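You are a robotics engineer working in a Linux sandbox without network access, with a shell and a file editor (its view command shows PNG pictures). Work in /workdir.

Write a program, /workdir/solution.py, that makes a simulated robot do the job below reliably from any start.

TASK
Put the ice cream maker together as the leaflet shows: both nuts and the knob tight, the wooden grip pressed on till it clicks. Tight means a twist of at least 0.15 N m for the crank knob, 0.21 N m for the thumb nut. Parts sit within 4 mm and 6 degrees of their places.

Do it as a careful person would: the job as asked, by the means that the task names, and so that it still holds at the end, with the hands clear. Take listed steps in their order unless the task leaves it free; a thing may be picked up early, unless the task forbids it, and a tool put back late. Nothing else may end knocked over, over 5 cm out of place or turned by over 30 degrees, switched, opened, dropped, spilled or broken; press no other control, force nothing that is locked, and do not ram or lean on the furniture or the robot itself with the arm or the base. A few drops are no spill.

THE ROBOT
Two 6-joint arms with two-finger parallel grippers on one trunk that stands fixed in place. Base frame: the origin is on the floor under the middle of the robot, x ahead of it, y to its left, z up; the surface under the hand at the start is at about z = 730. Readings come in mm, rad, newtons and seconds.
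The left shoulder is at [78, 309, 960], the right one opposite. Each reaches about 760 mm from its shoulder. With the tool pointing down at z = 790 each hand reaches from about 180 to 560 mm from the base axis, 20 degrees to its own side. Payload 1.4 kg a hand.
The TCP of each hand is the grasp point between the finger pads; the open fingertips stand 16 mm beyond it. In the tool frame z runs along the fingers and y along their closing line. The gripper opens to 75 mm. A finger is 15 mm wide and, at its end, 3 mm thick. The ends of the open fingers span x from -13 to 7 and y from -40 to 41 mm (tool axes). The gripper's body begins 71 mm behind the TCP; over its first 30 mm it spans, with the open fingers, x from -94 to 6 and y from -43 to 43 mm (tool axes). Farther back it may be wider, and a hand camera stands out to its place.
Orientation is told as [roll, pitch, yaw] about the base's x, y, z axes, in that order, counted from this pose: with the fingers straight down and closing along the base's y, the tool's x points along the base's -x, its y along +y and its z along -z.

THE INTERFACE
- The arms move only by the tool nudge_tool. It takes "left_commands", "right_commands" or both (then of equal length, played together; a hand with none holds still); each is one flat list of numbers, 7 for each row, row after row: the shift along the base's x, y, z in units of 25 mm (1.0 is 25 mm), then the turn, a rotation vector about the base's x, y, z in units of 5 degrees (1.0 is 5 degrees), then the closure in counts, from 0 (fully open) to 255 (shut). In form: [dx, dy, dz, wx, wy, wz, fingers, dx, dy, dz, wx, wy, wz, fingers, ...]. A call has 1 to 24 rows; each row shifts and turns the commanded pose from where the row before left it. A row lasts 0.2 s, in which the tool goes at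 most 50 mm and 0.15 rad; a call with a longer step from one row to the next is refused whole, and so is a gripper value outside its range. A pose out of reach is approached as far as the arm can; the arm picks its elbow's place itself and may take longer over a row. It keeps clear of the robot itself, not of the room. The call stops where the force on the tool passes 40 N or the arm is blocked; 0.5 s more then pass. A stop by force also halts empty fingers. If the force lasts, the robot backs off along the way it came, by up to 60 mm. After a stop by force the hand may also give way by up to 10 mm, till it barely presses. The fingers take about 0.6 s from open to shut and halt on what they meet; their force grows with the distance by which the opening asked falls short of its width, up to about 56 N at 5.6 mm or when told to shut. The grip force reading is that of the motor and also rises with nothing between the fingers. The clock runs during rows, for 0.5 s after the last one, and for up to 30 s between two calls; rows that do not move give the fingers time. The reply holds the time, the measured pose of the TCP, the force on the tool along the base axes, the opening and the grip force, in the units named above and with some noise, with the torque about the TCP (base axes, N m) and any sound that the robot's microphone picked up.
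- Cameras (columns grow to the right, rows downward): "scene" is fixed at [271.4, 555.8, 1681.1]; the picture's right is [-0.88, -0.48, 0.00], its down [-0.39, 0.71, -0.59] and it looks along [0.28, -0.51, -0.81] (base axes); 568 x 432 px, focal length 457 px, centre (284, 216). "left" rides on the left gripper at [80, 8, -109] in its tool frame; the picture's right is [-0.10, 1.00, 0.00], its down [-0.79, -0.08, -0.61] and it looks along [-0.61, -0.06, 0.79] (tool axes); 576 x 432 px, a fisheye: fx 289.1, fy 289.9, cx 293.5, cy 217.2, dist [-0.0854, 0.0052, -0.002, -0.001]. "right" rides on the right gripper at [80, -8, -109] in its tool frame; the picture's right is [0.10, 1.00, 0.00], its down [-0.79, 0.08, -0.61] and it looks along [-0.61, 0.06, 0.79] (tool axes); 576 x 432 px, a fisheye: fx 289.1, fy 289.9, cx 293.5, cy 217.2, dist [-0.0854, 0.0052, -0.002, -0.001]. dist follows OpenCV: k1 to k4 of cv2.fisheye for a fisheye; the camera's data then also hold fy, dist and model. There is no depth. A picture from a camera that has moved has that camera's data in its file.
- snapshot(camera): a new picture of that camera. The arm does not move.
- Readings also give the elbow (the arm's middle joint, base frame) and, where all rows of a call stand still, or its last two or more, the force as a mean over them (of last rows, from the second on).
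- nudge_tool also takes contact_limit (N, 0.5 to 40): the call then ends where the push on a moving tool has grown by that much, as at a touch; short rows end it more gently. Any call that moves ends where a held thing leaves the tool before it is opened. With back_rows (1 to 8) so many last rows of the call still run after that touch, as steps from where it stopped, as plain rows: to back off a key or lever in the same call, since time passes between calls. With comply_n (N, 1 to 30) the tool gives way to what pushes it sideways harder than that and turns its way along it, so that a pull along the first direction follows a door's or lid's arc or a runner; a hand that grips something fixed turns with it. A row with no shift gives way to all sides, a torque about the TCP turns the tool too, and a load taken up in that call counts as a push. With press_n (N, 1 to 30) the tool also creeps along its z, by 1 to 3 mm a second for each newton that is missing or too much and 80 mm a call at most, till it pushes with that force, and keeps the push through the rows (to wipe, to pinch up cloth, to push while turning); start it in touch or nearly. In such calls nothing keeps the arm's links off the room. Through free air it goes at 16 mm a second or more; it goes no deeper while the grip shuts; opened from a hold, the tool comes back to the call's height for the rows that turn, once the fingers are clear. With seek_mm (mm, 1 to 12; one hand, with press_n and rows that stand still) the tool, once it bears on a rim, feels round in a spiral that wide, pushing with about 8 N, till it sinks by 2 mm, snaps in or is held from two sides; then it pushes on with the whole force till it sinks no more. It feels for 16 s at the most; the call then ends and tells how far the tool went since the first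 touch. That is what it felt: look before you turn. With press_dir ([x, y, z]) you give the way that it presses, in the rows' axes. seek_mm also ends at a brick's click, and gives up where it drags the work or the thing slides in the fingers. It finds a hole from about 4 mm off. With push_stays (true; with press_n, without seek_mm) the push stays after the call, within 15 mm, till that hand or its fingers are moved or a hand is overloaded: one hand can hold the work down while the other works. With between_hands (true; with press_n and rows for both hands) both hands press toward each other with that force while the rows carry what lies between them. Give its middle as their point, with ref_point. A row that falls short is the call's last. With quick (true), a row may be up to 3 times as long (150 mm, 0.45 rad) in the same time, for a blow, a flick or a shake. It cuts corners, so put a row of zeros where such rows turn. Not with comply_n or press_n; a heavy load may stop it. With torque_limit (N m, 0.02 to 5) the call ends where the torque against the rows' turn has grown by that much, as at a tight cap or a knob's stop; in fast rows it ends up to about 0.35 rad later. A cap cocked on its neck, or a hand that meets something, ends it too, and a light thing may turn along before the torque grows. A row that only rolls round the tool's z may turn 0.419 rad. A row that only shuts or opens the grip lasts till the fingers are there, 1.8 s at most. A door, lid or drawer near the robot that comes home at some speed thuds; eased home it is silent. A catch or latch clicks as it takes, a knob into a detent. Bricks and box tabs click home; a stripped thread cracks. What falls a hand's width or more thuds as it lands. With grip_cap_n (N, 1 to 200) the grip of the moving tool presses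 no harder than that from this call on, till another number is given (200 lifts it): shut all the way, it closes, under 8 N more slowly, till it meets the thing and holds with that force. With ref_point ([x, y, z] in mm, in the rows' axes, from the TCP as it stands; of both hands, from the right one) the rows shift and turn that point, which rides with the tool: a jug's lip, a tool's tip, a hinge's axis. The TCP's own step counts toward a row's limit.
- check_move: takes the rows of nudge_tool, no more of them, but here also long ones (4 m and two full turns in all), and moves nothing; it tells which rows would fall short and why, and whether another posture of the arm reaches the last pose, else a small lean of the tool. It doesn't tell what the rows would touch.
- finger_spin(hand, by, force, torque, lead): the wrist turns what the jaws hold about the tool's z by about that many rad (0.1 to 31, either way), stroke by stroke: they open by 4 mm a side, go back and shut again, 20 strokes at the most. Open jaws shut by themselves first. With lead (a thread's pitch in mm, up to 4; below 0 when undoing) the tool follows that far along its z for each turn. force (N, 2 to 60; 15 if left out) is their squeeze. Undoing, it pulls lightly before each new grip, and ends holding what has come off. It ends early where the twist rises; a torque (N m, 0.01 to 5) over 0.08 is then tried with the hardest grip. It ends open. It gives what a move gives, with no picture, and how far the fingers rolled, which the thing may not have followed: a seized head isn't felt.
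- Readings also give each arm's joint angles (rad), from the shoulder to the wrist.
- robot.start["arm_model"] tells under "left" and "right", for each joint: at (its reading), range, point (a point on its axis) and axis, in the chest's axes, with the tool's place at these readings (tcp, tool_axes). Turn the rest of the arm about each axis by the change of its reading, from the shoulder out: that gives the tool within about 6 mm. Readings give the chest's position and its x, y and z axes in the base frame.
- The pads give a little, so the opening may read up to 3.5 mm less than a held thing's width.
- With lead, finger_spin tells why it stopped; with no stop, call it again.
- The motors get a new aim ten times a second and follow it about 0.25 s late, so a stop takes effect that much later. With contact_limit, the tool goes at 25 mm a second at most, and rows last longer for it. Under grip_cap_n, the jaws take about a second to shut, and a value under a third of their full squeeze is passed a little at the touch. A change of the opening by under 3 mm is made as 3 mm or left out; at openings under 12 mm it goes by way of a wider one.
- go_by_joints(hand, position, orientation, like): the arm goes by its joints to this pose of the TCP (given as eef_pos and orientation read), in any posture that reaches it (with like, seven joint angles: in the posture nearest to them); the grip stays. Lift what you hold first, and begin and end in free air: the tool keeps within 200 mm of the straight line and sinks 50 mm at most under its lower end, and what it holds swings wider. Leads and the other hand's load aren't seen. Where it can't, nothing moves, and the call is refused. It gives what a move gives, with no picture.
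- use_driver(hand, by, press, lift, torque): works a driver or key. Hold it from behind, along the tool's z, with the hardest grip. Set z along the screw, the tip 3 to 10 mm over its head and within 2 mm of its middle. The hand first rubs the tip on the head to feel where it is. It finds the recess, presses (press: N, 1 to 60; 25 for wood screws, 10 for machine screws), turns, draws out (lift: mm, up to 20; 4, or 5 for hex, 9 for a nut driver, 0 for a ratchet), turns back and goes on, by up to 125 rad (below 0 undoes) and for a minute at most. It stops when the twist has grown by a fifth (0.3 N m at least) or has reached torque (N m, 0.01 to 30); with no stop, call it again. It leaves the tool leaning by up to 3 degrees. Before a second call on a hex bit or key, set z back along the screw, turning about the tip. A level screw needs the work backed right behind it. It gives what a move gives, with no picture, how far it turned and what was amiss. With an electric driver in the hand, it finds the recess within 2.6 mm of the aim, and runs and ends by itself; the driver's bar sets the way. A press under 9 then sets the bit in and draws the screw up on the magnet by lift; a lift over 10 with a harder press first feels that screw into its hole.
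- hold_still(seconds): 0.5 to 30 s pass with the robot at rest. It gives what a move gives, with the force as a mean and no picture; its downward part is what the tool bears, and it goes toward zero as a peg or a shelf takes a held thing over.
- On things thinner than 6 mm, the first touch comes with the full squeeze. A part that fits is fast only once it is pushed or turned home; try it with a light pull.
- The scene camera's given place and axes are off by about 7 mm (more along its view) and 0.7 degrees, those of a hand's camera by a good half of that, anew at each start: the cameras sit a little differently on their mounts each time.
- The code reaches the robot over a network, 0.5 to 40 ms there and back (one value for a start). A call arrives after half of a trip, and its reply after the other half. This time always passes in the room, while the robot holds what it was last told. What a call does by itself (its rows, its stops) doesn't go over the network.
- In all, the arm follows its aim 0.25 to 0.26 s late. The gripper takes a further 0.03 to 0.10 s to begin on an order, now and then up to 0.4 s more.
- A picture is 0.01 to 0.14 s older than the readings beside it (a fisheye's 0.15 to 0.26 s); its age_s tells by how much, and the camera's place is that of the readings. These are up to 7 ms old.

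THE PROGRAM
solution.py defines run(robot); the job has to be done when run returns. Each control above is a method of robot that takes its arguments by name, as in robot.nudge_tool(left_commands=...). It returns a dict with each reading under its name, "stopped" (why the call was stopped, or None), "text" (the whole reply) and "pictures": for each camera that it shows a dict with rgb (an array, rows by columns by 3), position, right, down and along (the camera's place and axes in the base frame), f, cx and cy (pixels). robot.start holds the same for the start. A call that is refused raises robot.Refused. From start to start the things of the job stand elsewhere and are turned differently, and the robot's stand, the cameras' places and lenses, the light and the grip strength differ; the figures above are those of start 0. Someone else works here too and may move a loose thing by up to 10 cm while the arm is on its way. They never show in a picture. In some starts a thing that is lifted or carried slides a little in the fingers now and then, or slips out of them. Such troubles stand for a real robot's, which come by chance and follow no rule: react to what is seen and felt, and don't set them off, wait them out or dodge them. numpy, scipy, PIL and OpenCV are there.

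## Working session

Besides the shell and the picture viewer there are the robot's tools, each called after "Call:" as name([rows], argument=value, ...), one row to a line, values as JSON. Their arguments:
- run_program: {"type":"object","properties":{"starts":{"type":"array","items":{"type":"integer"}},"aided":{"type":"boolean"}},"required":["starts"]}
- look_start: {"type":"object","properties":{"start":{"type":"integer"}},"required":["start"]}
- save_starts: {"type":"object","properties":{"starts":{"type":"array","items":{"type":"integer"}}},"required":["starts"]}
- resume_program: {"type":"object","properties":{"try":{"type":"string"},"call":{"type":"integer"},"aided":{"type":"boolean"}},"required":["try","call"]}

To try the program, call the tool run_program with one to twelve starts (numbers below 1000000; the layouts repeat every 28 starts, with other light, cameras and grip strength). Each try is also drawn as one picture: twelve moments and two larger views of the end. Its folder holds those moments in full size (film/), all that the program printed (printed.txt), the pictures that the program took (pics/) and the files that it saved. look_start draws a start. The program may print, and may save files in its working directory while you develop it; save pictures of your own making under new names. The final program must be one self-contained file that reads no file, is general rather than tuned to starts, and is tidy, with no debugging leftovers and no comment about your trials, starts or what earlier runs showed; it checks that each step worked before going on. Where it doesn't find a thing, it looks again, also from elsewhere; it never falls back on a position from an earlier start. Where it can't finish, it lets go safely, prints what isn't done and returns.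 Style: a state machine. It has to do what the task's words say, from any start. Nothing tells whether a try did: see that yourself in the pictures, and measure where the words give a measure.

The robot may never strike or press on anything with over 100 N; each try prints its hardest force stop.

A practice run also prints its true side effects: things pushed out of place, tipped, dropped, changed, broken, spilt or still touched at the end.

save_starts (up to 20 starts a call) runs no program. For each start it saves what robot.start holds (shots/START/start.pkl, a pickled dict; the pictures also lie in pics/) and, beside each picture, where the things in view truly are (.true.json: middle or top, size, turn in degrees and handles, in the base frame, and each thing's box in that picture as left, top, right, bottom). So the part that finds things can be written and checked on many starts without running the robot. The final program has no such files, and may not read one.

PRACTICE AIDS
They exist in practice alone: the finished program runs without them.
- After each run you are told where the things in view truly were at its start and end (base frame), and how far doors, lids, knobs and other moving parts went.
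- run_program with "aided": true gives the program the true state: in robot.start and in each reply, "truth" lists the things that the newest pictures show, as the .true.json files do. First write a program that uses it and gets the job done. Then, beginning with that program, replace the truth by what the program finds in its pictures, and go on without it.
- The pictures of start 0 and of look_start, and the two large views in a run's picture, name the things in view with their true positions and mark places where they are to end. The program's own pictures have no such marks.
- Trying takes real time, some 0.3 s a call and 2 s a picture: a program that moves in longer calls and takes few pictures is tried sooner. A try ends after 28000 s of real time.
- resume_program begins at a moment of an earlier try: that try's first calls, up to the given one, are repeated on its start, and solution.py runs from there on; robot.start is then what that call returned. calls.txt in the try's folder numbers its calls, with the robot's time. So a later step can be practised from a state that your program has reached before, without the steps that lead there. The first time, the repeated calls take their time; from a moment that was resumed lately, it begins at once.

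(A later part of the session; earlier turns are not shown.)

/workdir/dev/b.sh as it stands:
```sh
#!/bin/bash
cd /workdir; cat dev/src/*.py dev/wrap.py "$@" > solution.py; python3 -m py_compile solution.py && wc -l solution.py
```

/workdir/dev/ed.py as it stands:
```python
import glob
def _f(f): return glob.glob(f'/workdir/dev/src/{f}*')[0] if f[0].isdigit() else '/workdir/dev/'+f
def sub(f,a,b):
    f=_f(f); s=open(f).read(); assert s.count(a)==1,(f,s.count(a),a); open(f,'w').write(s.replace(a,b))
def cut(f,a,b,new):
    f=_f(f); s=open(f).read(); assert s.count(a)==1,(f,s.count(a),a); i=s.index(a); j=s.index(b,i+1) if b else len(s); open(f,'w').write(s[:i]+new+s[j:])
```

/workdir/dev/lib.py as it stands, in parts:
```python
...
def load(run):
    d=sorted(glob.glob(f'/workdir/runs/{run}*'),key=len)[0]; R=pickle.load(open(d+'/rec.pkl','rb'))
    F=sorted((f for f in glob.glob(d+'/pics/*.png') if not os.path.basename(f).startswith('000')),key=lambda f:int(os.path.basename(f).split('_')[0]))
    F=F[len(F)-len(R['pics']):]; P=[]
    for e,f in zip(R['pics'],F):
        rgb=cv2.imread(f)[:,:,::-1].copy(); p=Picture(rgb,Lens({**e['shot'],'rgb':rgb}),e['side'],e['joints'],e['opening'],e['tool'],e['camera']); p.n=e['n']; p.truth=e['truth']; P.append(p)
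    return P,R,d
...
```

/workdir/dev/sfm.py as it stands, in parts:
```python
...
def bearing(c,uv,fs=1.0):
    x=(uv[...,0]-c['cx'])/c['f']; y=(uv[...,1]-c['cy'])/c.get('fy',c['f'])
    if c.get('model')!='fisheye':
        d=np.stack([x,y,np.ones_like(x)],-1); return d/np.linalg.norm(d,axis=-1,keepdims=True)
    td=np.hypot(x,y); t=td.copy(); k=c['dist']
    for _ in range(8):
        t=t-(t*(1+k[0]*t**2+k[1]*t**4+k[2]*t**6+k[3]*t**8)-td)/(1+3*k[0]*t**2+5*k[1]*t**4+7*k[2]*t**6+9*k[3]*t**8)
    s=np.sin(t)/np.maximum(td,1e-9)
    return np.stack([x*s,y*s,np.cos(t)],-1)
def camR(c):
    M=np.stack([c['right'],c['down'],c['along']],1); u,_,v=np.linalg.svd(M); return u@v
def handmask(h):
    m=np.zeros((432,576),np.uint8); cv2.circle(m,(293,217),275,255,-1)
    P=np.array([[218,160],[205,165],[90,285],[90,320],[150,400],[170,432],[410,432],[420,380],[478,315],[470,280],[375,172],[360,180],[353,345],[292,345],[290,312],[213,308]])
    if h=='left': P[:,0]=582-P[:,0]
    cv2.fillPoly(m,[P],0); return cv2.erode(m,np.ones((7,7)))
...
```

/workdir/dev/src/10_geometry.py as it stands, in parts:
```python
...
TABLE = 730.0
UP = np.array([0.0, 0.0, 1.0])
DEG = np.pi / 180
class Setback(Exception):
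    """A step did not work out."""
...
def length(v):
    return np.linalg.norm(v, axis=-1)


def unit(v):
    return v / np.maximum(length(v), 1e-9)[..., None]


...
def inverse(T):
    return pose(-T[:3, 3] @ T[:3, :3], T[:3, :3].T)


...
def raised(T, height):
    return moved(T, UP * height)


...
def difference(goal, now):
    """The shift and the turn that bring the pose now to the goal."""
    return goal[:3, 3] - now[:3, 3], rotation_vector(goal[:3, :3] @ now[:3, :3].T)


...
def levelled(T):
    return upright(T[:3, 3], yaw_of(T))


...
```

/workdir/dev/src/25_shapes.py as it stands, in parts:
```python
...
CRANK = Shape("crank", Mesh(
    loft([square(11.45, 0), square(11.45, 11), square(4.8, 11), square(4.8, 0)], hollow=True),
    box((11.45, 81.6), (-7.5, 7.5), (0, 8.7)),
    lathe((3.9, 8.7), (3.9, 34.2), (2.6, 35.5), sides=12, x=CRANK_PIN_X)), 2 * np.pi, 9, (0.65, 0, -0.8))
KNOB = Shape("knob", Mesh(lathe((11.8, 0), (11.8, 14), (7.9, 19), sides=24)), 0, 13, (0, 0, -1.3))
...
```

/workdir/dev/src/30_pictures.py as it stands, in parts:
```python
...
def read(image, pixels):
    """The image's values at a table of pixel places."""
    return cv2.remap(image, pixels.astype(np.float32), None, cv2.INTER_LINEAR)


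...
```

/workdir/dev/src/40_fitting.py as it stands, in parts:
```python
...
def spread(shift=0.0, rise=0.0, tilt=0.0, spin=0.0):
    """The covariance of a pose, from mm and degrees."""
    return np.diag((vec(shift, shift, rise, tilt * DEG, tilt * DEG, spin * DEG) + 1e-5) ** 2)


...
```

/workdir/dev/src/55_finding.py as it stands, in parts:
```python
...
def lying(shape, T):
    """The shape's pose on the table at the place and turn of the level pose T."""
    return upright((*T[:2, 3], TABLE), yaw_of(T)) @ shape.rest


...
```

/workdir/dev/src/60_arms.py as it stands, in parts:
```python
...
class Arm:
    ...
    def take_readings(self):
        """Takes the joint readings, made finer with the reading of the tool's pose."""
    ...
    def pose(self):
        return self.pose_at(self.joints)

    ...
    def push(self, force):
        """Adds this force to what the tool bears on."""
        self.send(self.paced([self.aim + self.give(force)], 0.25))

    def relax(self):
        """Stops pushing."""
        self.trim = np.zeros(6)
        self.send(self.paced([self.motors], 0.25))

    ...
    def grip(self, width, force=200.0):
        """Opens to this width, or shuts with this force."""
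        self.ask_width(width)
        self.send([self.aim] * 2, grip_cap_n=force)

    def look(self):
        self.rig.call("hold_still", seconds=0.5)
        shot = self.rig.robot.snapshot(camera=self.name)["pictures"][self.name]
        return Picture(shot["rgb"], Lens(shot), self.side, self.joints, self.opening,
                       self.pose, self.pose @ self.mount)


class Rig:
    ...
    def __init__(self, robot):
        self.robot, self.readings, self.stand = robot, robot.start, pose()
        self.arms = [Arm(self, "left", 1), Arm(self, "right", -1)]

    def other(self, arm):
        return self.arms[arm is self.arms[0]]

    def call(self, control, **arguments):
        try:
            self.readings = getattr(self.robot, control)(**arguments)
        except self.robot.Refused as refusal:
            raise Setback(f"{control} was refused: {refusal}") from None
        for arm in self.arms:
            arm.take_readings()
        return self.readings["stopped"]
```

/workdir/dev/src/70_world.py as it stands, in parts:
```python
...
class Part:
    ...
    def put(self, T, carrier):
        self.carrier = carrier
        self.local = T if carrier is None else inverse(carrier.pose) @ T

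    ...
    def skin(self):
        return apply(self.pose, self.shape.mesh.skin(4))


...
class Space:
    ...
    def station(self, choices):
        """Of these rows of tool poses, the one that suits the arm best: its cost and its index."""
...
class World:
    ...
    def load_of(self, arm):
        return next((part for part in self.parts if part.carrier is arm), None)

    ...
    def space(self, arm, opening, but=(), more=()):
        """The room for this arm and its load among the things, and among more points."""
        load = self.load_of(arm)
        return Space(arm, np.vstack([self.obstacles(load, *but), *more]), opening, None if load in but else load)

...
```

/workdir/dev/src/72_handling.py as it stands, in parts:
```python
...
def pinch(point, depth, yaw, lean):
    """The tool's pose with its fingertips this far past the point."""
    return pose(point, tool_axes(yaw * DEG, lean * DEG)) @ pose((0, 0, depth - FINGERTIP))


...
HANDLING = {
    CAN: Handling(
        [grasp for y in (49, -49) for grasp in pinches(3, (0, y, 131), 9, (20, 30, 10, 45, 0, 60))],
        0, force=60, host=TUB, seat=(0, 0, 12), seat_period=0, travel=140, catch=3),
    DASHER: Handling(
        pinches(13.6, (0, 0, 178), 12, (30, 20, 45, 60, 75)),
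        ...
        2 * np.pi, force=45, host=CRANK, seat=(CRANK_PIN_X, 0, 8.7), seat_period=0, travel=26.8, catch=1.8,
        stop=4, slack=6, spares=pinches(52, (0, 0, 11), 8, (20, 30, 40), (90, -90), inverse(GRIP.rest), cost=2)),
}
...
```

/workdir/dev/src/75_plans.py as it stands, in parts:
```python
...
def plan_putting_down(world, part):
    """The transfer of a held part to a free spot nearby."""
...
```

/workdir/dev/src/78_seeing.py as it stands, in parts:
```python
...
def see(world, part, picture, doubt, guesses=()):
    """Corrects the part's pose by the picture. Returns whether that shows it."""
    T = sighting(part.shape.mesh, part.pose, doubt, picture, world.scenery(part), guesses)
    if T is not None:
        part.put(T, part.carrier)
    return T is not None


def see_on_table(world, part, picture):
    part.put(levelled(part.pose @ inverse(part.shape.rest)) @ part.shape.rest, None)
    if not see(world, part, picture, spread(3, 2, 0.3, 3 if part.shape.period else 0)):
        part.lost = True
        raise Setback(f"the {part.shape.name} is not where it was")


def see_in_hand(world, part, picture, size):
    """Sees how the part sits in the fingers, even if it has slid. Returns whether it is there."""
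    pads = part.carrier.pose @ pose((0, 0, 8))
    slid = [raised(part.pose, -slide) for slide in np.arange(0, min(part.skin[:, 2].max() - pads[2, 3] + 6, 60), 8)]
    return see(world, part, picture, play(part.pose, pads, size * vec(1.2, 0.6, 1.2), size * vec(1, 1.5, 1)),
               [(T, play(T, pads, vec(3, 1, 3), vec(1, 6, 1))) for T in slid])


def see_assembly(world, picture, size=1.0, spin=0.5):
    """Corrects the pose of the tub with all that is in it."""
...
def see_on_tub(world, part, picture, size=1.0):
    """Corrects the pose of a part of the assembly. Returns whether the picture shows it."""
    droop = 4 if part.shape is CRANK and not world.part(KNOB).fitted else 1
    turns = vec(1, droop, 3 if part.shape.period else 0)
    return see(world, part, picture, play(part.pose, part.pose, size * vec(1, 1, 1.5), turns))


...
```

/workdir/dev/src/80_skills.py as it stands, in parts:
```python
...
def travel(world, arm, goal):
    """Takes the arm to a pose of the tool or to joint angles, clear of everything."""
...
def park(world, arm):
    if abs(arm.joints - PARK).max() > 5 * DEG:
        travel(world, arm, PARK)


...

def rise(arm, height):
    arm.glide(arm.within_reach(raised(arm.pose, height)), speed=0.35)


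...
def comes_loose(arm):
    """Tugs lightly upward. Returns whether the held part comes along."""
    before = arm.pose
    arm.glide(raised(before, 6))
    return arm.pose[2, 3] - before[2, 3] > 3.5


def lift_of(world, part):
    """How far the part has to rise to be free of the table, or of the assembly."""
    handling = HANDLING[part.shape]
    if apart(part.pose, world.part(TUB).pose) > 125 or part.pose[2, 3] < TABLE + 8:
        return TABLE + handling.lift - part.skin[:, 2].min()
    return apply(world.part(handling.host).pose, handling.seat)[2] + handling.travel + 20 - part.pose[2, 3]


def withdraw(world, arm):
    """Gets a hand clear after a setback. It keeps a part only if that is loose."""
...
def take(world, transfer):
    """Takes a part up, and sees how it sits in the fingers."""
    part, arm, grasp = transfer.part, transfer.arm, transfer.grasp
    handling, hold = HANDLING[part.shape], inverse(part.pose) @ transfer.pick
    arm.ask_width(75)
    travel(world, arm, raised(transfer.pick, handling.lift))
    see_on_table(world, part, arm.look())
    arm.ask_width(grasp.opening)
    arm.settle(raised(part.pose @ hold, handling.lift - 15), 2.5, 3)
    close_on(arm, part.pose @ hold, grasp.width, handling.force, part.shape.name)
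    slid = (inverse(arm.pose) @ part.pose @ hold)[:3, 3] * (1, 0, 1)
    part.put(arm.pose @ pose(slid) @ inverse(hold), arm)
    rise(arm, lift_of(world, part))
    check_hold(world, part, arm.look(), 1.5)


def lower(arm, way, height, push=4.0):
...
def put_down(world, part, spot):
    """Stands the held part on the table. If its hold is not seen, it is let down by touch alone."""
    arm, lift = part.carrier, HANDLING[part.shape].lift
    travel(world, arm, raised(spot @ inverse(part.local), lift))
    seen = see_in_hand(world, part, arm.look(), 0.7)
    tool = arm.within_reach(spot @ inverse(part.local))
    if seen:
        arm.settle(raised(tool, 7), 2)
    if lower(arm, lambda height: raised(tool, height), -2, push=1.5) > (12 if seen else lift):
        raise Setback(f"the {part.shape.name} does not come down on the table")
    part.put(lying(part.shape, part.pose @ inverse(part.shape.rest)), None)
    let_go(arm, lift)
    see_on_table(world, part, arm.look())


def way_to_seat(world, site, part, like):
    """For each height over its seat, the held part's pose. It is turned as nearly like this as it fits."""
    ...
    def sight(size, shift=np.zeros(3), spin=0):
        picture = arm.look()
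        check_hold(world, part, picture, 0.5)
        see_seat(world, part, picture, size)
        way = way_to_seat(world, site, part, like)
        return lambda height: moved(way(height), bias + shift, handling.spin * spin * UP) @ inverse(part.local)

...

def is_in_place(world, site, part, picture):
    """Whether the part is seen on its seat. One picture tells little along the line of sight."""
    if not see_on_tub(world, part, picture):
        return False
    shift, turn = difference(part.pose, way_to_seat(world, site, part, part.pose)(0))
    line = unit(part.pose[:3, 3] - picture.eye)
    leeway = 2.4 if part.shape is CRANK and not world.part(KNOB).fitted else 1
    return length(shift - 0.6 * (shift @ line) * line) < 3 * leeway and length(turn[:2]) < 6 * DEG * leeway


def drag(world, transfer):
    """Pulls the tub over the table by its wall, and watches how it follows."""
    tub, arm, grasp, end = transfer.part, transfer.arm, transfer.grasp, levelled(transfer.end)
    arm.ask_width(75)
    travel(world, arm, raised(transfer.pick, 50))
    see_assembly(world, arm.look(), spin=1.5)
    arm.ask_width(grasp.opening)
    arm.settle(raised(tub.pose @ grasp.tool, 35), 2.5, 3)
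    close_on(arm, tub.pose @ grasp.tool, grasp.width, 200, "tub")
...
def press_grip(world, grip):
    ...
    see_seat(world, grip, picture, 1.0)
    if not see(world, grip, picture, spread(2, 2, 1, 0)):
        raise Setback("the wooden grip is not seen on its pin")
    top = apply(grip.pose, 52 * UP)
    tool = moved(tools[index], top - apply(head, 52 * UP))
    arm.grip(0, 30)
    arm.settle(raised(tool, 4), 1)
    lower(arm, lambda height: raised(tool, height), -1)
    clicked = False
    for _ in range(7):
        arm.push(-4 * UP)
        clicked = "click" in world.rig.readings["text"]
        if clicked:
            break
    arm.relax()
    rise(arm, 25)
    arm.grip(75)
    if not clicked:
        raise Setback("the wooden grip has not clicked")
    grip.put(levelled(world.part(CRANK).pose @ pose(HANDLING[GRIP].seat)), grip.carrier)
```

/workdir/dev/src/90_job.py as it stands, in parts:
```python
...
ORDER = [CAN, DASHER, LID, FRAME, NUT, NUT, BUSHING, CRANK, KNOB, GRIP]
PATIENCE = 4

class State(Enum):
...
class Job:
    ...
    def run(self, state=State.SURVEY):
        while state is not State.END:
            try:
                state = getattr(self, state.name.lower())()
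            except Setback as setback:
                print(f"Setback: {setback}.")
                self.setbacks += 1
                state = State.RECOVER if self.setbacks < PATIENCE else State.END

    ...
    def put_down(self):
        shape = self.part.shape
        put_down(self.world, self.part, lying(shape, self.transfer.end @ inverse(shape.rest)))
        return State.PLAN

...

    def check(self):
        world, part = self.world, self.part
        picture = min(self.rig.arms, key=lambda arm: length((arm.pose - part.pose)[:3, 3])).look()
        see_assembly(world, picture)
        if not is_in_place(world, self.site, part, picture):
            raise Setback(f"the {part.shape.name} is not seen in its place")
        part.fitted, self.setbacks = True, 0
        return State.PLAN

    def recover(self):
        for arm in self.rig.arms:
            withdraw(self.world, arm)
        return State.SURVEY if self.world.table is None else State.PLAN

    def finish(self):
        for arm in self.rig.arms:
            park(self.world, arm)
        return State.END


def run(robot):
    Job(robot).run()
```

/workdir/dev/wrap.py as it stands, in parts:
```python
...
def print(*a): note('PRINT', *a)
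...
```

View /workdir/v/a.png

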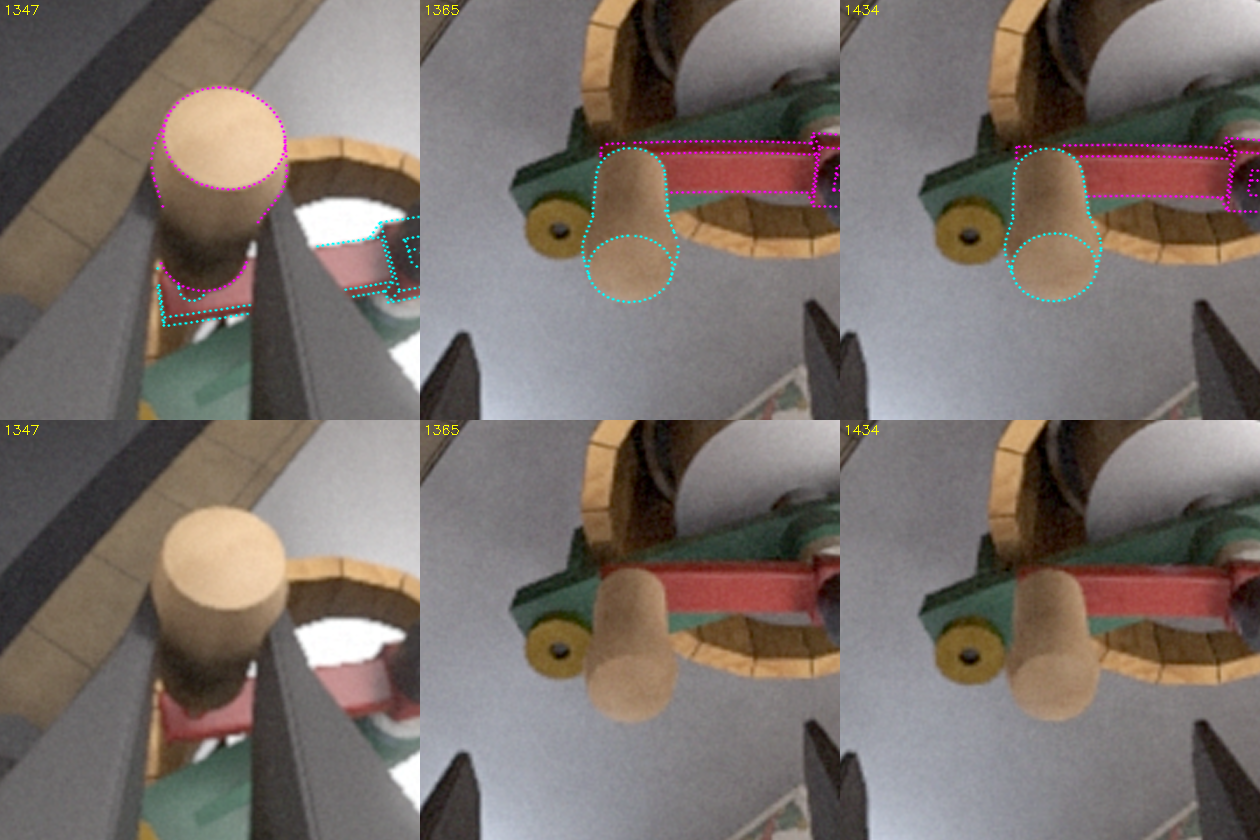

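```bash
cd /workdir; cat runs/03*/notes.txt | grep -o 'heard:.*' | sort | uniq -c; cat dev/src/55_finding.py; cat dev/src/40_fitting.py
```

```text
# ----------------------------------------------------------------- finding

def lying(shape, T):
    """The shape's pose on the table at the place and turn of the level pose T."""
    return upright((*T[:2, 3], TABLE), yaw_of(T)) @ shape.rest


def middle_of(shape, T):
    return apply(T, (shape.mesh.vertices.min(0) + shape.mesh.vertices.max(0)) / 2)


def views_of(shape, T, pictures, scenery, most):
    """The nearest pictures that show a good share of the shape."""
    points = apply(T, shape.mesh.vertices[::len(shape.mesh.vertices) // 20 + 1])
    near = sorted(pictures, key=lambda picture: length(picture.eye - middle_of(shape, T)))
    good = (picture for picture in near if picture.sees(points, [*scenery, *picture.hand()]).mean() > 0.5)
    return list(itertools.islice(good, most))


class Overview:
    """Pictures laid onto level planes over a patch of the room, and merged."""

    def __init__(self, pictures, scenery, low, high, step=2.0):
        self.pictures, self.low, self.step = pictures, vec(*low), step
        self.size = 8 * np.ceil((vec(*high) - low) / step / 8).astype(int)
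        self.masks = [picture.mask(scenery, 3) for picture in pictures]

    @lru_cache(3)
    def layer(self, level):
        """The edges, the tints and the weight of the pictures at this height over the table."""
        cells = np.stack(np.meshgrid(*map(np.arange, self.size // 8)), -1) * 8 + 3.5
        points = np.dstack([self.low + cells * self.step, np.full(cells.shape[:2], TABLE + level)])
        sums = np.zeros((*self.size[::-1], 6), np.float32)
        for picture, mask in zip(self.pictures, self.masks):
            distance = length(points - picture.eye)
            weight = (picture.eye[2] - TABLE - level) / distance * (400 / distance) ** 2
            pixels, weight = (cv2.resize(table.astype(np.float32), self.size)
                              for table in (picture.project(points), np.maximum(weight, 0)))
            weight *= read(mask, pixels)
            layers = np.dstack([grain_of(read(picture.tones, pixels)), read(picture.tints, pixels),
                                np.ones_like(weight)])
            sums += layers * weight[..., None]
        return sums[..., :2] / (sums[..., 5:] + 0.05), sums[..., 2:5] / (sums[..., 5:] + 1e-6)

    def footprint(self, shape, yaw):
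        """The shape from above, down to its level."""
        corners = apply(upright((0, 0, 0), yaw) @ shape.rest, shape.mesh.corners)
        upward = shape.mesh.normals @ shape.rest[2, :3] > 0.1
        half = int(length(corners[..., :2]).max() / self.step) + 4
        image = np.zeros((3 * (2 * half + 1),) * 2, np.uint8)
        for face in corners[upward & (corners[..., 2].max(1) > shape.level - 3)]:
            cv2.fillPoly(image, [np.int32((3 * (face[:, :2] / self.step + half) + 1).round())], 255)
        return cv2.resize(image, None, fx=1 / 3, fy=1 / 3, interpolation=cv2.INTER_AREA) / np.float32(255)

    def candidates(self, shape, count):
        """The poses at which the edges and the tint suit the shape best."""
        grain, tints = self.layer(shape.level)
        planes = cv2.split(cv2.GaussianBlur(grain, (0, 0), 1.0))
        suits = np.exp(-0.5 * length((tints - shape.tint) / (0.2, 0.25, 0.7)) ** 2).astype(np.float32)
        radius = length(apply(shape.rest, shape.mesh.vertices)[:, :2]).max()
        yaws = np.arange(0, shape.period + 1e-6, min(3 * self.step / radius, 0.25))
        best, best_yaw = np.zeros((2, *suits.shape), np.float32)
        for yaw in yaws:
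            footprint = self.footprint(shape, yaw)
            edges = grain_of(cv2.merge([10 * footprint] * 3))
            score = sum(cv2.filter2D(plane, -1, edge / length(edges).sum(), borderType=cv2.BORDER_CONSTANT)
                        for plane, edge in zip(planes, cv2.split(edges)))
            score *= 0.2 + cv2.filter2D(suits, -1, footprint / footprint.sum())
            best_yaw[score > best] = yaw
            best = np.maximum(best, score)
        for _ in range(count):
            row, column = np.unravel_index(best.argmax(), best.shape)
            yield best[row, column], upright((*self.low + vec(column, row) * self.step, TABLE), best_yaw[row, column])
            cv2.circle(best, (int(column), int(row)), int(15 / self.step) + 2, -1, -1)

    def find(self, shape, scenery, doubt, taken=()):
        """The best fit of the shape here, away from the places taken. None if nothing fits."""
        best, best_merit = None, 0
        for score, T in self.candidates(shape, 6):
            if score < best_merit or score < 0.1:
                break
            if any(length(T[:2, 3] - place[:2]) < 20 for place in taken):
                continue
            views = views_of(shape, T @ shape.rest, self.pictures, scenery, 6)
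            for turn in (0, np.pi) if shape is GRIP else (0, np.pi / 2) if shape is DASHER else (0,):
                result = fit(shape.mesh, T @ pose(rotation=rot_z(turn)) @ shape.rest, doubt, views, scenery)
                if result.support > 0.3 and score * result.support > best_merit:
                    best, best_merit = result, score * result.support
        return best


# ------------------------------------------------- fitting meshes to pictures

def spread(shift=0.0, rise=0.0, tilt=0.0, spin=0.0):
    """The covariance of a pose, from mm and degrees."""
    return np.diag((vec(shift, shift, rise, tilt * DEG, tilt * DEG, spin * DEG) + 1e-5) ** 2)


def play(T, pivot, shifts, turns):
    """The covariance of the pose T from mm along, and degrees about, the axes of the pose pivot."""
    axes, none = pivot[:3, :3], np.zeros((3, 3))
    root = np.block([[axes * shifts, skew(pivot[:3, 3] - T[:3, 3]) @ axes * turns * DEG],
                     [none, axes * turns * DEG]])
    return root @ root.T + spread()


@dataclass
class Fit:
    pose: np.ndarray
    support: float = 0.0
    count: int = 0
    covariance: np.ndarray = None


class Trace:
    """The outline of a mesh in one picture, and how it moves with the mesh's pose."""

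    def __init__(self, mesh, T, picture, scenery, most):
        self.picture = picture
        eye = apply(inverse(T), picture.eye)
        points, directions = mesh.outline(eye, 0.008, most)
        keep = ~mesh.hides(eye, points)
        points, directions = apply(T, points[keep]), directions[keep] @ T[:3, :3].T
        sight = points - picture.eye
        aside = 0.008 * length(sight)[:, None] * unit(np.cross(sight, directions))
        keep = picture.sees(np.vstack([points + aside, points - aside]), scenery).reshape(2, -1).all(0)
        self.points, directions = points[keep], directions[keep]
        self.pixels = picture.project(self.points)
        flow = np.stack([picture.project(self.points + 0.01 * axis) - self.pixels
                         for axis in np.eye(3)], -1) / 0.01
        self.normals = unit(np.einsum("nij,nj->ni", flow, directions))[:, ::-1] * (1, -1)
        self.flow = np.concatenate([flow, -flow @ skew(self.points - T[:3, 3])], -1)
        self.rates = np.einsum("ni,nij->nj", self.normals, self.flow)

    def supports(self, changes, blur):
        """How well the outline lies on edges after each of these changes of the pose."""
        grain = cv2.GaussianBlur(self.picture.grain, (0, 0), blur)
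        pixels = self.pixels + (changes @ self.flow.reshape(-1, 6).T).reshape(len(changes), -1, 2)
        return np.einsum("kni,ni->k", read(grain, pixels), doubled(self.normals))

    def peaks(self, reach):
        """The places of the edges across the outline, and their strengths."""
        steps = np.arange(-reach - 1, reach + 1.01, 0.5)
        across = self.pixels[:, None] + steps[:, None] * self.normals[:, None]
        along = self.normals[:, None, ::-1] * (1, -1)
        strips = [read(self.picture.tones, across + k * along) for k in (-1.2, 0, 1.2)]
        mean = sum(strips) / 3
        slope = length(mean[:, 2:] - mean[:, :-2])
        askew = length(strips[2] - strips[0])[:, 2:-2] / 2.4
        before, here, after = slope[:, :-2], slope[:, 1:-1], slope[:, 2:]
        places = steps[2:-2] + 0.25 * (after - before) / np.maximum(2 * here - before - after, 1e-6)
        peak = (here > before) & (here >= after)
        return np.where(peak, places, 99), peak * here ** 2 / (here ** 2 + 4.0 ** 2 + 6 * askew ** 2)


def traces_of(mesh, T, pictures, scenery, most):
    traces = [Trace(mesh, T, picture, [*scenery, *picture.hand(but=mesh)], most)
              for picture in pictures]
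    return [trace for trace in traces if len(trace.pixels) > 3]


def refine(mesh, prior, T, doubt, pictures, scenery, reaches=(4, 2.5, 2)):
    """Draws the mesh's outline onto the nearest edges, from the pose T on."""
    stiffness, result = np.linalg.inv(doubt), Fit(prior, covariance=doubt)
    for reach in reaches:
        traces = traces_of(mesh, T, pictures, scenery, 700)
        if not traces:
            break
        places, strengths = map(np.vstack, zip(*[trace.peaks(reach) for trace in traces]))
        rates, rows = np.vstack([trace.rates for trace in traces]), np.arange(len(places))
        gone, change = np.concatenate(difference(T, prior)), np.zeros(6)
        for width in np.geomspace(reach / 2, max(reach / 4, 0.6), 6):
            misses = places - (rates @ change)[:, None]
            likely = strengths * np.exp(-0.5 * (misses / width) ** 2)
            best = likely.argmax(1)
            weighted = rates.T * likely[rows, best]
            information = stiffness + weighted @ rates
            change = np.linalg.solve(information, weighted @ places[rows, best] - stiffness @ gone)
        T = moved(T, change[:3], change[3:])
        result = Fit(T, likely.max(1).mean(), len(rows), np.linalg.inv(information))
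    return result


def fit(mesh, prior, doubt, pictures, scenery=()):
    """The pose near the prior, within the covariance doubt, that suits the pictures best."""
    traces = traces_of(mesh, prior, pictures, scenery, 250)
    if not traces:
        return Fit(prior, covariance=doubt)
    draws = np.random.default_rng(0).normal(size=(1000, 6)) @ np.linalg.cholesky(doubt).T
    changes = draws * np.linspace(0, 1.6, 1000)[:, None]
    for blur, share in ((2.2, 0.3), (1.5, 0.12)):
        best = np.argsort(-sum(trace.supports(changes, blur) for trace in traces))[:20]
        changes = np.vstack([changes[best], changes[best].repeat(25, 0) + share * draws[:500]])
    scores = sum(trace.supports(changes, 1.0) for trace in traces)
    rates = np.vstack([trace.rates for trace in traces])
    results = []
    while len(results) < 3 and np.isfinite(scores.max()):
        change = changes[scores.argmax()]
        start = moved(prior, change[:3], change[3:])
        results.append(refine(mesh, prior, start, doubt, pictures, scenery))
        scores[np.abs((changes - change) @ rates.T).mean(1) < 2] = -np.inf
    return max(results, key=lambda result: result.support)
```

```bash
cd /workdir; cat > dev/t1.py <<'E'
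import pickle,glob
for f in sorted(glob.glob('/workdir/runs/03[2-9]*/rec.pkl')):
    R=pickle.load(open(f,'rb')); H=[(n,e['heard']) for n,name,kw,e in R['log'] if e.get('heard')]
    print(f.split('/')[3],H[:14], set('heard' in e for n,name,kw,e in R['log']))
E
python3 dev/t1.py
```

```text
032_start0 [] {False}
032_start1 [(256, 'thud, thud, thud, thud')] {False, True}
032_start10 [] {False}
032_start25 [] {False}
033_start0 [] {False}
033_start1 [] {False}
033_start10 [] {False}
033_start22 [(404, 'thud')] {False, True}
033_start25 [] {False}
033_start6 [] {False}
034_start6 [] {False}
035_start6 [] {False}
036_start6 [(1374, 'snap')] {False, True}
```

```bash
cd /workdir; cat > dev/e1.py <<'E'
exec(open('dev/ed.py').read())
sub('60','''        self.robot, self.readings, self.stand = robot, robot.start, pose()
''','''        self.robot, self.readings, self.stand, self.heard = robot, robot.start, pose(), ""
''')
sub('60','''        for arm in self.arms:
            arm.take_readings()
        return self.readings["stopped"]
''','''        for arm in self.arms:
            arm.take_readings()
        self.heard += str(self.readings.get("heard", ""))
        return self.readings["stopped"]

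    def has_heard_click(self):
        return "click" in self.heard or "snap" in self.heard
''')
cut('80','    clicked = False\n','    grip.put(levelled(world.part(CRANK)','''    for _ in range(8):
        if world.rig.has_heard_click() or arm.force[2] > 30:
            break
        arm.push(-4 * UP)
    arm.relax()
    rise(arm, 25)
    arm.grip(75)
    if not world.rig.has_heard_click():
        raise Setback("the wooden grip has not clicked")
''')
sub('72','stop=4, slack=6, spares','stop=2, slack=6, spares')
sub('80','''def rise(arm, height):''','''def views(world, point):
    """Pictures of this point: first from where the nearer hand is, then from other sides."""
    near, far = sorted(world.rig.arms, key=lambda arm: length(arm.pose[:3, 3] - point))
    tools, pictures = [pinch(point, -70, yaw, lean) for yaw in range(0, 360, 20) for lean in (10, 40)], [near.look()]
    yield pictures[0]
    for arm in (near, far, near):
        tools = [tool for tool in tools if length((tool @ arm.mount)[:3, 3] - pictures[-1].eye) > 110]
        index = world.space(arm, 75).station([[tool] for tool in tools])[1]
        if index is not None:
            park(world, world.rig.other(arm))
            travel(world, arm, tools[index])
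            pictures.append(arm.look())
            yield pictures[-1]


def rise(arm, height):''')
cut('80','def is_in_place','def drag','''def is_in_place(world, site, part, eye):
    """Whether the part is on its seat. A picture from this eye tells little along the line of sight."""
    shift, turn = difference(part.pose, way_to_seat(world, site, part, part.pose)(0))
    line = unit(part.pose[:3, 3] - eye)
    leeway = 2.4 if part.shape is CRANK and not world.part(KNOB).fitted else 1
    return length(shift - 0.6 * (shift @ line) * line) < 3 * leeway and length(turn[:2]) < 6 * DEG * leeway


''')
cut('90','    def check(self):','    def recover','''    def check(self):
        world, part, seen = self.world, self.part, False
        for picture in views(world, raised(part.pose, part.shape.level)[:3, 3]):
            see_assembly(world, picture)
            if see_on_tub(world, part, picture):
                seen = True
                if is_in_place(world, self.site, part, picture.eye):
                    part.fitted, self.setbacks = True, 0
                    return State.PLAN
        part.put(part.pose, None)
        part.lost = not seen
        raise Setback(f"the {part.shape.name} is not seen in its place")

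''')
sub('90','''        handling = HANDLING[part.shape]
        if handling.twist:
            screwing''','''        handling, self.rig.heard = HANDLING[part.shape], ""
        if handling.twist:
            screwing''')
sub('90','''    def finish(self):
        for arm in self.rig.arms:
            park(self.world, arm)
        return State.END
''','''    def finish(self):
        """Lets go of everything, takes the hands away, and tells what is not done."""
        world = self.world
        for arm in self.rig.arms:
            with suppress(Setback):
                withdraw(world, arm)
            with suppress(Setback):
                transfer = world.load_of(arm) and plan_putting_down(world, world.load_of(arm))
                if transfer:
                    put_down(world, transfer.part, transfer.end)
        for arm in self.rig.arms:
            with suppress(Setback):
                park(world, arm)
        undone = ORDER[sum(part.fitted for part in world.parts):]
        if undone:
            print("Not done:", ", ".join(shape.name for shape in undone))
        return State.END
''')
sub('90','State.RECOVER if self.setbacks < PATIENCE else State.END','State.RECOVER if self.setbacks < PATIENCE else State.FINISH')
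sub('90','PATIENCE = 4','PATIENCE = 6')
sub('90','''        shape = self.part.shape
        put_down(self.world, self.part, lying(shape, self.transfer.end @ inverse(shape.rest)))
''','''        put_down(self.world, self.part, self.transfer.end)
''')
sub('80','''    arm, lift = part.carrier, HANDLING[part.shape].lift
''','''    arm, lift = part.carrier, HANDLING[part.shape].lift
    spot = lying(part.shape, spot @ inverse(part.shape.rest))
''')
cut('78','def see_on_table','def see_in_hand','''def see_loose(world, part, picture):
    """Corrects the pose of a part that stands on the table, or lies askew on other things."""
    stands = part.skin[:, 2].min() < TABLE + 8
    if stands:
        part.put(levelled(part.pose @ inverse(part.shape.rest)) @ part.shape.rest, None)
    if not see(world, part, picture, spread(3, 2, 0.3 if stands else 3, 3 if part.shape.period else 0)):
        part.lost = True
        raise Setback(f"the {part.shape.name} is not where it was")


''')
s=open('dev/src/80_skills.py').read().replace('see_on_table','see_loose'); open('dev/src/80_skills.py','w').write(s)
sub('80','''    part.put(arm.pose @ pose(slid) @ inverse(hold), arm)
    rise(arm, lift_of(world, part))
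''','''    part.put(arm.pose @ pose(slid) @ inverse(hold), arm)
    if handling.twist and part.pose[2, 3] > TABLE + 180 and not comes_loose(arm):
        raise Setback(f"the {part.shape.name} is on its thread")
    rise(arm, lift_of(world, part))
''')
E
python3 dev/e1.py; bash dev/b.sh; free -m
```

```text
2446 solution.py
               total        used        free      shared  buff/cache   available
Mem:            3984         346        3571          13         295        3638
Swap:              0           0           0
```

Call:
run_program(starts=[0,1,2,3,4,5,7,8,10,22], aided=true)

```text
start 0: the simulator could not run this start; take another

start 1: the program ran to its end; ended at 3195 s after 1633 calls; force stops 0; side effects: none; picture: runs/037_start1/film.png
truly, at the start (base frame, mm): wooden tub middle [386.0, 239.0, 830.0], turned -88.0 degrees; cream can middle [428.0, 446.0, 802.0], turned 165.0 degrees; dasher middle [706.0, 438.0, 842.0], turned -7.0 degrees; can lid middle [394.0, 655.0, 744.0], turned -6.0 degrees; top frame middle [541.0, -122.0, 744.0], turned 87.0 degrees; white bushing middle [368.0, -225.0, 734.0], turned -146.0 degrees; crank middle [403.0, -30.0, 748.0], turned 123.0 degrees; thumb nut middle [631.0, 299.0, 737.0], turned 93.0 degrees; thumb nut middle [330.0, -37.0, 737.0], turned -127.0 degrees; crank knob middle [331.0, -170.0, 739.0], turned -72.0 degrees; wooden grip middle [474.0, -43.0, 742.0], turned -89.0 degrees
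truly, at the end (base frame, mm): wooden tub middle [386.0, 237.0, 830.0], turned -88.0 degrees; cream can middle [385.0, 237.0, 814.0], turned 133.0 degrees; dasher middle [385.0, 237.0, 858.0], turned 17.0 degrees; can lid middle [385.0, 238.0, 893.0], turned -95.0 degrees; top frame middle [386.0, 237.0, 925.0], turned 92.0 degrees; white bushing middle [368.0, -225.0, 734.0], turned -146.0 degrees; crank middle [403.0, -30.0, 748.0], turned 123.0 degrees; thumb nut middle [389.0, 129.0, 928.0], turned 142.0 degrees; thumb nut middle [382.0, 345.0, 928.0], turned 31.0 degrees; crank knob middle [331.0, -170.0, 739.0], turned -72.0 degrees; wooden grip middle [474.0, -43.0, 742.0], turned -89.0 degrees
truly, parts that move: radio volume knob turns from 0 (shut) to 270 (open) degrees: 0 at the start, 0 to 0 on the way, 0 at the end; radio tuning knob turns from 0 (shut) to 270 (open) degrees: 0 at the start, 0 to 0 on the way, 0 at the end
calls 1633 wall 5603 cpu 158 fitted 5 Setback: the thumb nut does not get tight. Setback: the thumb nut does not get tight. Setback: the thumb nut does not get tight. Setback: the thumb nut does not get tight. Not done: thumb nut, bushing, crank, knob, wooden grip

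start 2: the program ran to its end; ended at 1784 s after 1093 calls; force stops 0; side effects: ice crank is still touched; picture: runs/037_start2/film.png
truly, at the start (base frame, mm): wooden tub middle [537.0, 237.0, 830.0], turned 100.0 degrees; cream can middle [319.0, 215.0, 802.0], turned -81.0 degrees; dasher middle [551.0, 471.0, 842.0], turned 153.0 degrees; can lid middle [316.0, 394.0, 744.0], turned -65.0 degrees; top frame middle [535.0, -184.0, 744.0], turned -96.0 degrees; white bushing middle [557.0, 38.0, 734.0], turned -13.0 degrees; crank middle [617.0, -175.0, 748.0], turned 62.0 degrees; thumb nut middle [306.0, 48.0, 737.0], turned -93.0 degrees; thumb nut middle [321.0, -227.0, 737.0], turned -152.0 degrees; crank knob middle [362.0, 8.0, 739.0], turned -100.0 degrees; wooden grip middle [439.0, -49.0, 742.0], turned 104.0 degrees
truly, at the end (base frame, mm): wooden tub middle [409.0, 217.0, 830.0], turned 75.0 degrees; cream can middle [410.0, 217.0, 814.0], turned -81.0 degrees; can lid middle [410.0, 217.0, 893.0], turned 119.0 degrees; top frame middle [409.0, 217.0, 925.0], turned -106.0 degrees; white bushing middle [410.0, 218.0, 943.0], turned -59.0 degrees; crank middle [233.0, 421.0, 1041.0], turned -142.0 degrees; thumb nut middle [380.0, 113.0, 928.0], turned 23.0 degrees; thumb nut middle [438.0, 321.0, 928.0], turned -73.0 degrees; crank knob middle [362.0, 8.0, 739.0], turned -100.0 degrees; wooden grip middle [439.0, -49.0, 742.0], turned 104.0 degrees
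calls 1093 wall 4014 cpu 195 fitted 7 Setback: no way is found to go on. Setback: no way is found to go on. Setback: no way is found to go on. Setback: no way is found to go on. Not done: crank, knob, wooden grip

start 3: the program ran to its end; ended at 2174 s after 1290 calls; force stops 0; side effects: none; picture: runs/037_start3/film.png
truly, at the start (base frame, mm): wooden tub middle [628.0, 211.0, 830.0], turned -158.0 degrees; cream can middle [343.0, 174.0, 802.0], turned -5.0 degrees; dasher middle [619.0, 456.0, 842.0], turned 20.0 degrees; can lid middle [370.0, 385.0, 744.0], turned -14.0 degrees; top frame middle [513.0, -241.0, 744.0], turned 97.0 degrees; white bushing middle [326.0, -115.0, 734.0], turned 37.0 degrees; crank middle [348.0, 52.0, 748.0], turned 69.0 degrees; thumb nut middle [418.0, -207.0, 737.0], turned 68.0 degrees; thumb nut middle [442.0, -22.0, 737.0], turned -72.0 degrees; crank knob middle [288.0, 55.0, 739.0], turned 99.0 degrees; wooden grip middle [423.0, -320.0, 742.0], turned -4.0 degrees
truly, at the end (base frame, mm): wooden tub middle [379.0, 286.0, 830.0], turned -94.0 degrees; cream can middle [378.0, 287.0, 814.0], turned 3.0 degrees; can lid middle [379.0, 287.0, 893.0], turned 71.0 degrees; top frame middle [379.0, 287.0, 925.0], turned 86.0 degrees; white bushing middle [378.0, 287.0, 943.0], turned 111.0 degrees; crank middle [360.0, 257.0, 966.0], turned -122.0 degrees; thumb nut middle [386.0, 394.0, 928.0], turned -107.0 degrees; thumb nut middle [372.0, 179.0, 928.0], turned -23.0 degrees; crank knob middle [379.0, 287.0, 970.0], turned -126.0 degrees; wooden grip middle [341.0, 226.0, 985.0], turned -121.0 degrees
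calls 1290 wall 4745 cpu 181 fitted 10

start 4: the simulator could not run this start; take another

start 5: the program ran to its end; ended at 617 s after 386 calls; force stops 1, the hardest at 47 N; side effects: none; picture: runs/037_start5/film.png
truly, at the start (base frame, mm): wooden tub middle [529.0, 177.0, 830.0], turned 107.0 degrees; cream can middle [310.0, 203.0, 802.0], turned 17.0 degrees; dasher middle [428.0, 406.0, 842.0], turned -169.0 degrees; can lid middle [283.0, 436.0, 744.0], turned -74.0 degrees; top frame middle [434.0, -390.0, 744.0], turned 171.0 degrees; white bushing middle [259.0, 84.0, 734.0], turned 89.0 degrees; crank middle [325.0, -195.0, 748.0], turned -119.0 degrees; thumb nut middle [518.0, -72.0, 737.0], turned 43.0 degrees; thumb nut middle [465.0, -319.0, 737.0], turned -6.0 degrees; crank knob middle [367.0, -14.0, 739.0], turned -49.0 degrees; wooden grip middle [304.0, -290.0, 742.0], turned -30.0 degrees
truly, at the end (base frame, mm): wooden tub middle [415.0, 201.0, 830.0], turned 77.0 degrees; cream can middle [416.0, 200.0, 814.0], turned 23.0 degrees; dasher middle [416.0, 199.0, 858.0], turned 167.0 degrees; can lid middle [416.0, 200.0, 893.0], turned -35.0 degrees; top frame middle [213.0, -119.0, 744.0], turned -90.0 degrees; white bushing middle [259.0, 84.0, 734.0], turned 89.0 degrees; crank middle [325.0, -195.0, 748.0], turned -119.0 degrees; thumb nut middle [518.0, -72.0, 737.0], turned 43.0 degrees; thumb nut middle [465.0, -319.0, 737.0], turned -6.0 degrees; crank knob middle [367.0, -14.0, 739.0], turned -49.0 degrees; wooden grip middle [304.0, -290.0, 742.0], turned -30.0 degrees
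calls 386 wall 1708 cpu 135 fitted 3 Setback: the left arm was stopped: stopped in row 9 (left hand): the arm was blocked; the commanded pose is no Setback: the fingers have not closed on the top frame. Setback: the fingers have not closed on the top frame. Setback: the left arm was stopped: stopped in row 6 (left hand): the force on the tool passed its limit at 47  Not done: top frame, thumb nut, thumb nut, bushing, crank, knob, wooden grip

start 7: the program ran to its end; ended at 2123 s after 1273 calls; force stops 0; side effects: none; picture: runs/037_start7/film.png
truly, at the start (base frame, mm): wooden tub middle [626.0, 126.0, 830.0], turned -22.0 degrees; cream can middle [376.0, 177.0, 802.0], turned 29.0 degrees; dasher middle [576.0, 382.0, 842.0], turned -106.0 degrees; can lid middle [356.0, 401.0, 744.0], turned -97.0 degrees; top frame middle [577.0, -197.0, 744.0], turned 89.0 degrees; white bushing middle [393.0, 58.0, 734.0], turned 79.0 degrees; crank middle [422.0, -369.0, 748.0], turned -152.0 degrees; thumb nut middle [352.0, -127.0, 737.0], turned 126.0 degrees; thumb nut middle [543.0, -369.0, 737.0], turned -167.0 degrees; crank knob middle [438.0, -303.0, 739.0], turned 46.0 degrees; wooden grip middle [445.0, -158.0, 742.0], turned -143.0 degrees
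truly, at the end (base frame, mm): wooden tub middle [376.0, 160.0, 830.0], turned 67.0 degrees; cream can middle [375.0, 159.0, 814.0], turned 21.0 degrees; can lid middle [376.0, 159.0, 893.0], turned -88.0 degrees; top frame middle [376.0, 159.0, 925.0], turned 67.0 degrees; white bushing middle [376.0, 159.0, 943.0], turned 36.0 degrees; crank middle [344.0, 144.0, 966.0], turned -155.0 degrees; thumb nut middle [418.0, 259.0, 928.0], turned -162.0 degrees; thumb nut middle [333.0, 60.0, 928.0], turned 42.0 degrees; crank knob middle [375.0, 159.0, 970.0], turned 170.0 degrees; wooden grip middle [310.0, 128.0, 985.0], turned -137.0 degrees
calls 1273 wall 4529 cpu 172 fitted 10 Setback: the thumb nut does not go home.

start 8: the program ran to its end; ended at 1615 s after 933 calls; force stops 0; side effects: none; picture: runs/037_start8/film.png
truly, at the start (base frame, mm): wooden tub middle [566.0, 175.0, 830.0], turned 120.0 degrees; cream can middle [332.0, 144.0, 802.0], turned 136.0 degrees; dasher middle [558.0, 486.0, 842.0], turned -38.0 degrees; can lid middle [308.0, 324.0, 744.0], turned 113.0 degrees; top frame middle [414.0, -377.0, 744.0], turned -180.0 degrees; white bushing middle [299.0, -120.0, 734.0], turned -14.0 degrees; crank middle [527.0, -141.0, 748.0], turned 86.0 degrees; thumb nut middle [273.0, -247.0, 737.0], turned -151.0 degrees; thumb nut middle [475.0, -61.0, 737.0], turned 85.0 degrees; crank knob middle [266.0, -68.0, 739.0], turned 66.0 degrees; wooden grip middle [360.0, -316.0, 742.0], turned -2.0 degrees
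truly, at the end (base frame, mm): wooden tub middle [355.0, 150.0, 830.0], turned 65.0 degrees; cream can middle [355.0, 151.0, 814.0], turned 128.0 degrees; dasher middle [355.0, 151.0, 858.0], turned -86.0 degrees; can lid middle [355.0, 151.0, 893.0], turned -3.0 degrees; top frame middle [355.0, 150.0, 925.0], turned -114.0 degrees; white bushing middle [299.0, -120.0, 734.0], turned -14.0 degrees; crank middle [527.0, -141.0, 748.0], turned 86.0 degrees; thumb nut middle [400.0, 248.0, 928.0], turned -71.0 degrees; thumb nut middle [310.0, 52.0, 928.0], turned 140.0 degrees; crank knob middle [266.0, -68.0, 739.0], turned 66.0 degrees; wooden grip middle [360.0, -316.0, 742.0], turned -2.0 degrees
calls 933 wall 3449 cpu 161 fitted 5 Setback: the left arm was stopped: stopped in row 5 (left hand): the held thing left the tool; the commanded p Setback: the left arm was stopped: stopped in row 10 (left hand): the held thing left the tool; the commanded  Setback: the left arm was stopped: stopped in row 6 (left hand): the held thing left the tool; the commanded p Setback: the left arm was stopped: stopped in row 5 (left hand): the held thing left the tool; the commanded p Not done: thumb nut, bushing, crank, knob, wooden grip

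start 10: the program ran to its end; ended at 1914 s after 1129 calls; force stops 0; side effects: none; picture: runs/037_start10/film.png
truly, at the start (base frame, mm): wooden tub middle [547.0, 207.0, 830.0], turned -83.0 degrees; cream can middle [353.0, 247.0, 802.0], turned -122.0 degrees; dasher middle [494.0, 451.0, 842.0], turned -103.0 degrees; can lid middle [300.0, 462.0, 744.0], turned -176.0 degrees; top frame middle [417.0, -206.0, 744.0], turned -79.0 degrees; white bushing middle [281.0, 10.0, 734.0], turned -147.0 degrees; crank middle [359.0, 11.0, 748.0], turned -62.0 degrees; thumb nut middle [560.0, -7.0, 737.0], turned 140.0 degrees; thumb nut middle [505.0, -180.0, 737.0], turned 24.0 degrees; crank knob middle [275.0, -307.0, 739.0], turned 31.0 degrees; wooden grip middle [288.0, -119.0, 742.0], turned -24.0 degrees
truly, at the end (base frame, mm): wooden tub middle [389.0, 239.0, 830.0], turned -101.0 degrees; cream can middle [389.0, 240.0, 814.0], turned -144.0 degrees; can lid middle [389.0, 240.0, 893.0], turned -159.0 degrees; top frame middle [389.0, 240.0, 925.0], turned -101.0 degrees; white bushing middle [388.0, 240.0, 943.0], turned -112.0 degrees; crank middle [361.0, 219.0, 966.0], turned -142.0 degrees; thumb nut middle [410.0, 345.0, 928.0], turned -66.0 degrees; thumb nut middle [369.0, 133.0, 928.0], turned 111.0 degrees; crank knob middle [389.0, 240.0, 970.0], turned -141.0 degrees; wooden grip middle [332.0, 196.0, 985.0], turned -127.0 degrees
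calls 1129 wall 4222 cpu 180 fitted 10 Setback: the left arm was stopped: stopped in row 6 (left hand): the held thing left the tool; the commanded p lost can [356. 615. 727.] true ([353.0, 622.0, 802.0], 0) ([300.0, 462.0, 744.0], 0)

start 22: the program ran to its end; ended at 2199 s after 1327 calls; force stops 0; side effects: none; picture: runs/037_start22/film.png
truly, at the start (base frame, mm): wooden tub middle [622.0, 118.0, 830.0], turned -5.0 degrees; cream can middle [591.0, 317.0, 802.0], turned 11.0 degrees; dasher middle [363.0, 148.0, 842.0], turned 100.0 degrees; can lid middle [466.0, 471.0, 744.0], turned 161.0 degrees; top frame middle [490.0, -326.0, 744.0], turned 81.0 degrees; white bushing middle [328.0, -226.0, 734.0], turned 138.0 degrees; crank middle [333.0, -6.0, 748.0], turned 165.0 degrees; thumb nut middle [405.0, -189.0, 737.0], turned -94.0 degrees; thumb nut middle [478.0, -150.0, 737.0], turned -126.0 degrees; crank knob middle [421.0, 21.0, 739.0], turned 85.0 degrees; wooden grip middle [502.0, -30.0, 742.0], turned 23.0 degrees
truly, at the end (base frame, mm): wooden tub middle [384.0, 205.0, 830.0], turned 73.0 degrees; cream can middle [383.0, 205.0, 814.0], turned 11.0 degrees; can lid middle [383.0, 204.0, 893.0], turned 78.0 degrees; top frame middle [384.0, 205.0, 925.0], turned 73.0 degrees; white bushing middle [383.0, 205.0, 943.0], turned 155.0 degrees; crank middle [349.0, 200.0, 966.0], turned -172.0 degrees; thumb nut middle [415.0, 308.0, 928.0], turned 118.0 degrees; thumb nut middle [354.0, 101.0, 928.0], turned -39.0 degrees; crank knob middle [383.0, 205.0, 970.0], turned 133.0 degrees; wooden grip middle [312.0, 195.0, 985.0], turned 104.0 degrees
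calls 1327 wall 4647 cpu 190 fitted 10 Setback: the left arm was stopped: stopped in row 6 (left hand): the held thing left the tool; the commanded p lost lid [451. 491. 728.] true ([458.0, 486.0, 744.0], 0) Setback: the lid is not where it was. lost lid [482. 566. 730.] true ([490.0, 560.0, 744.0], 0) Setback: the left arm was stopped: stopped in row 8 (left hand): the held thing left the tool; the commanded p
```

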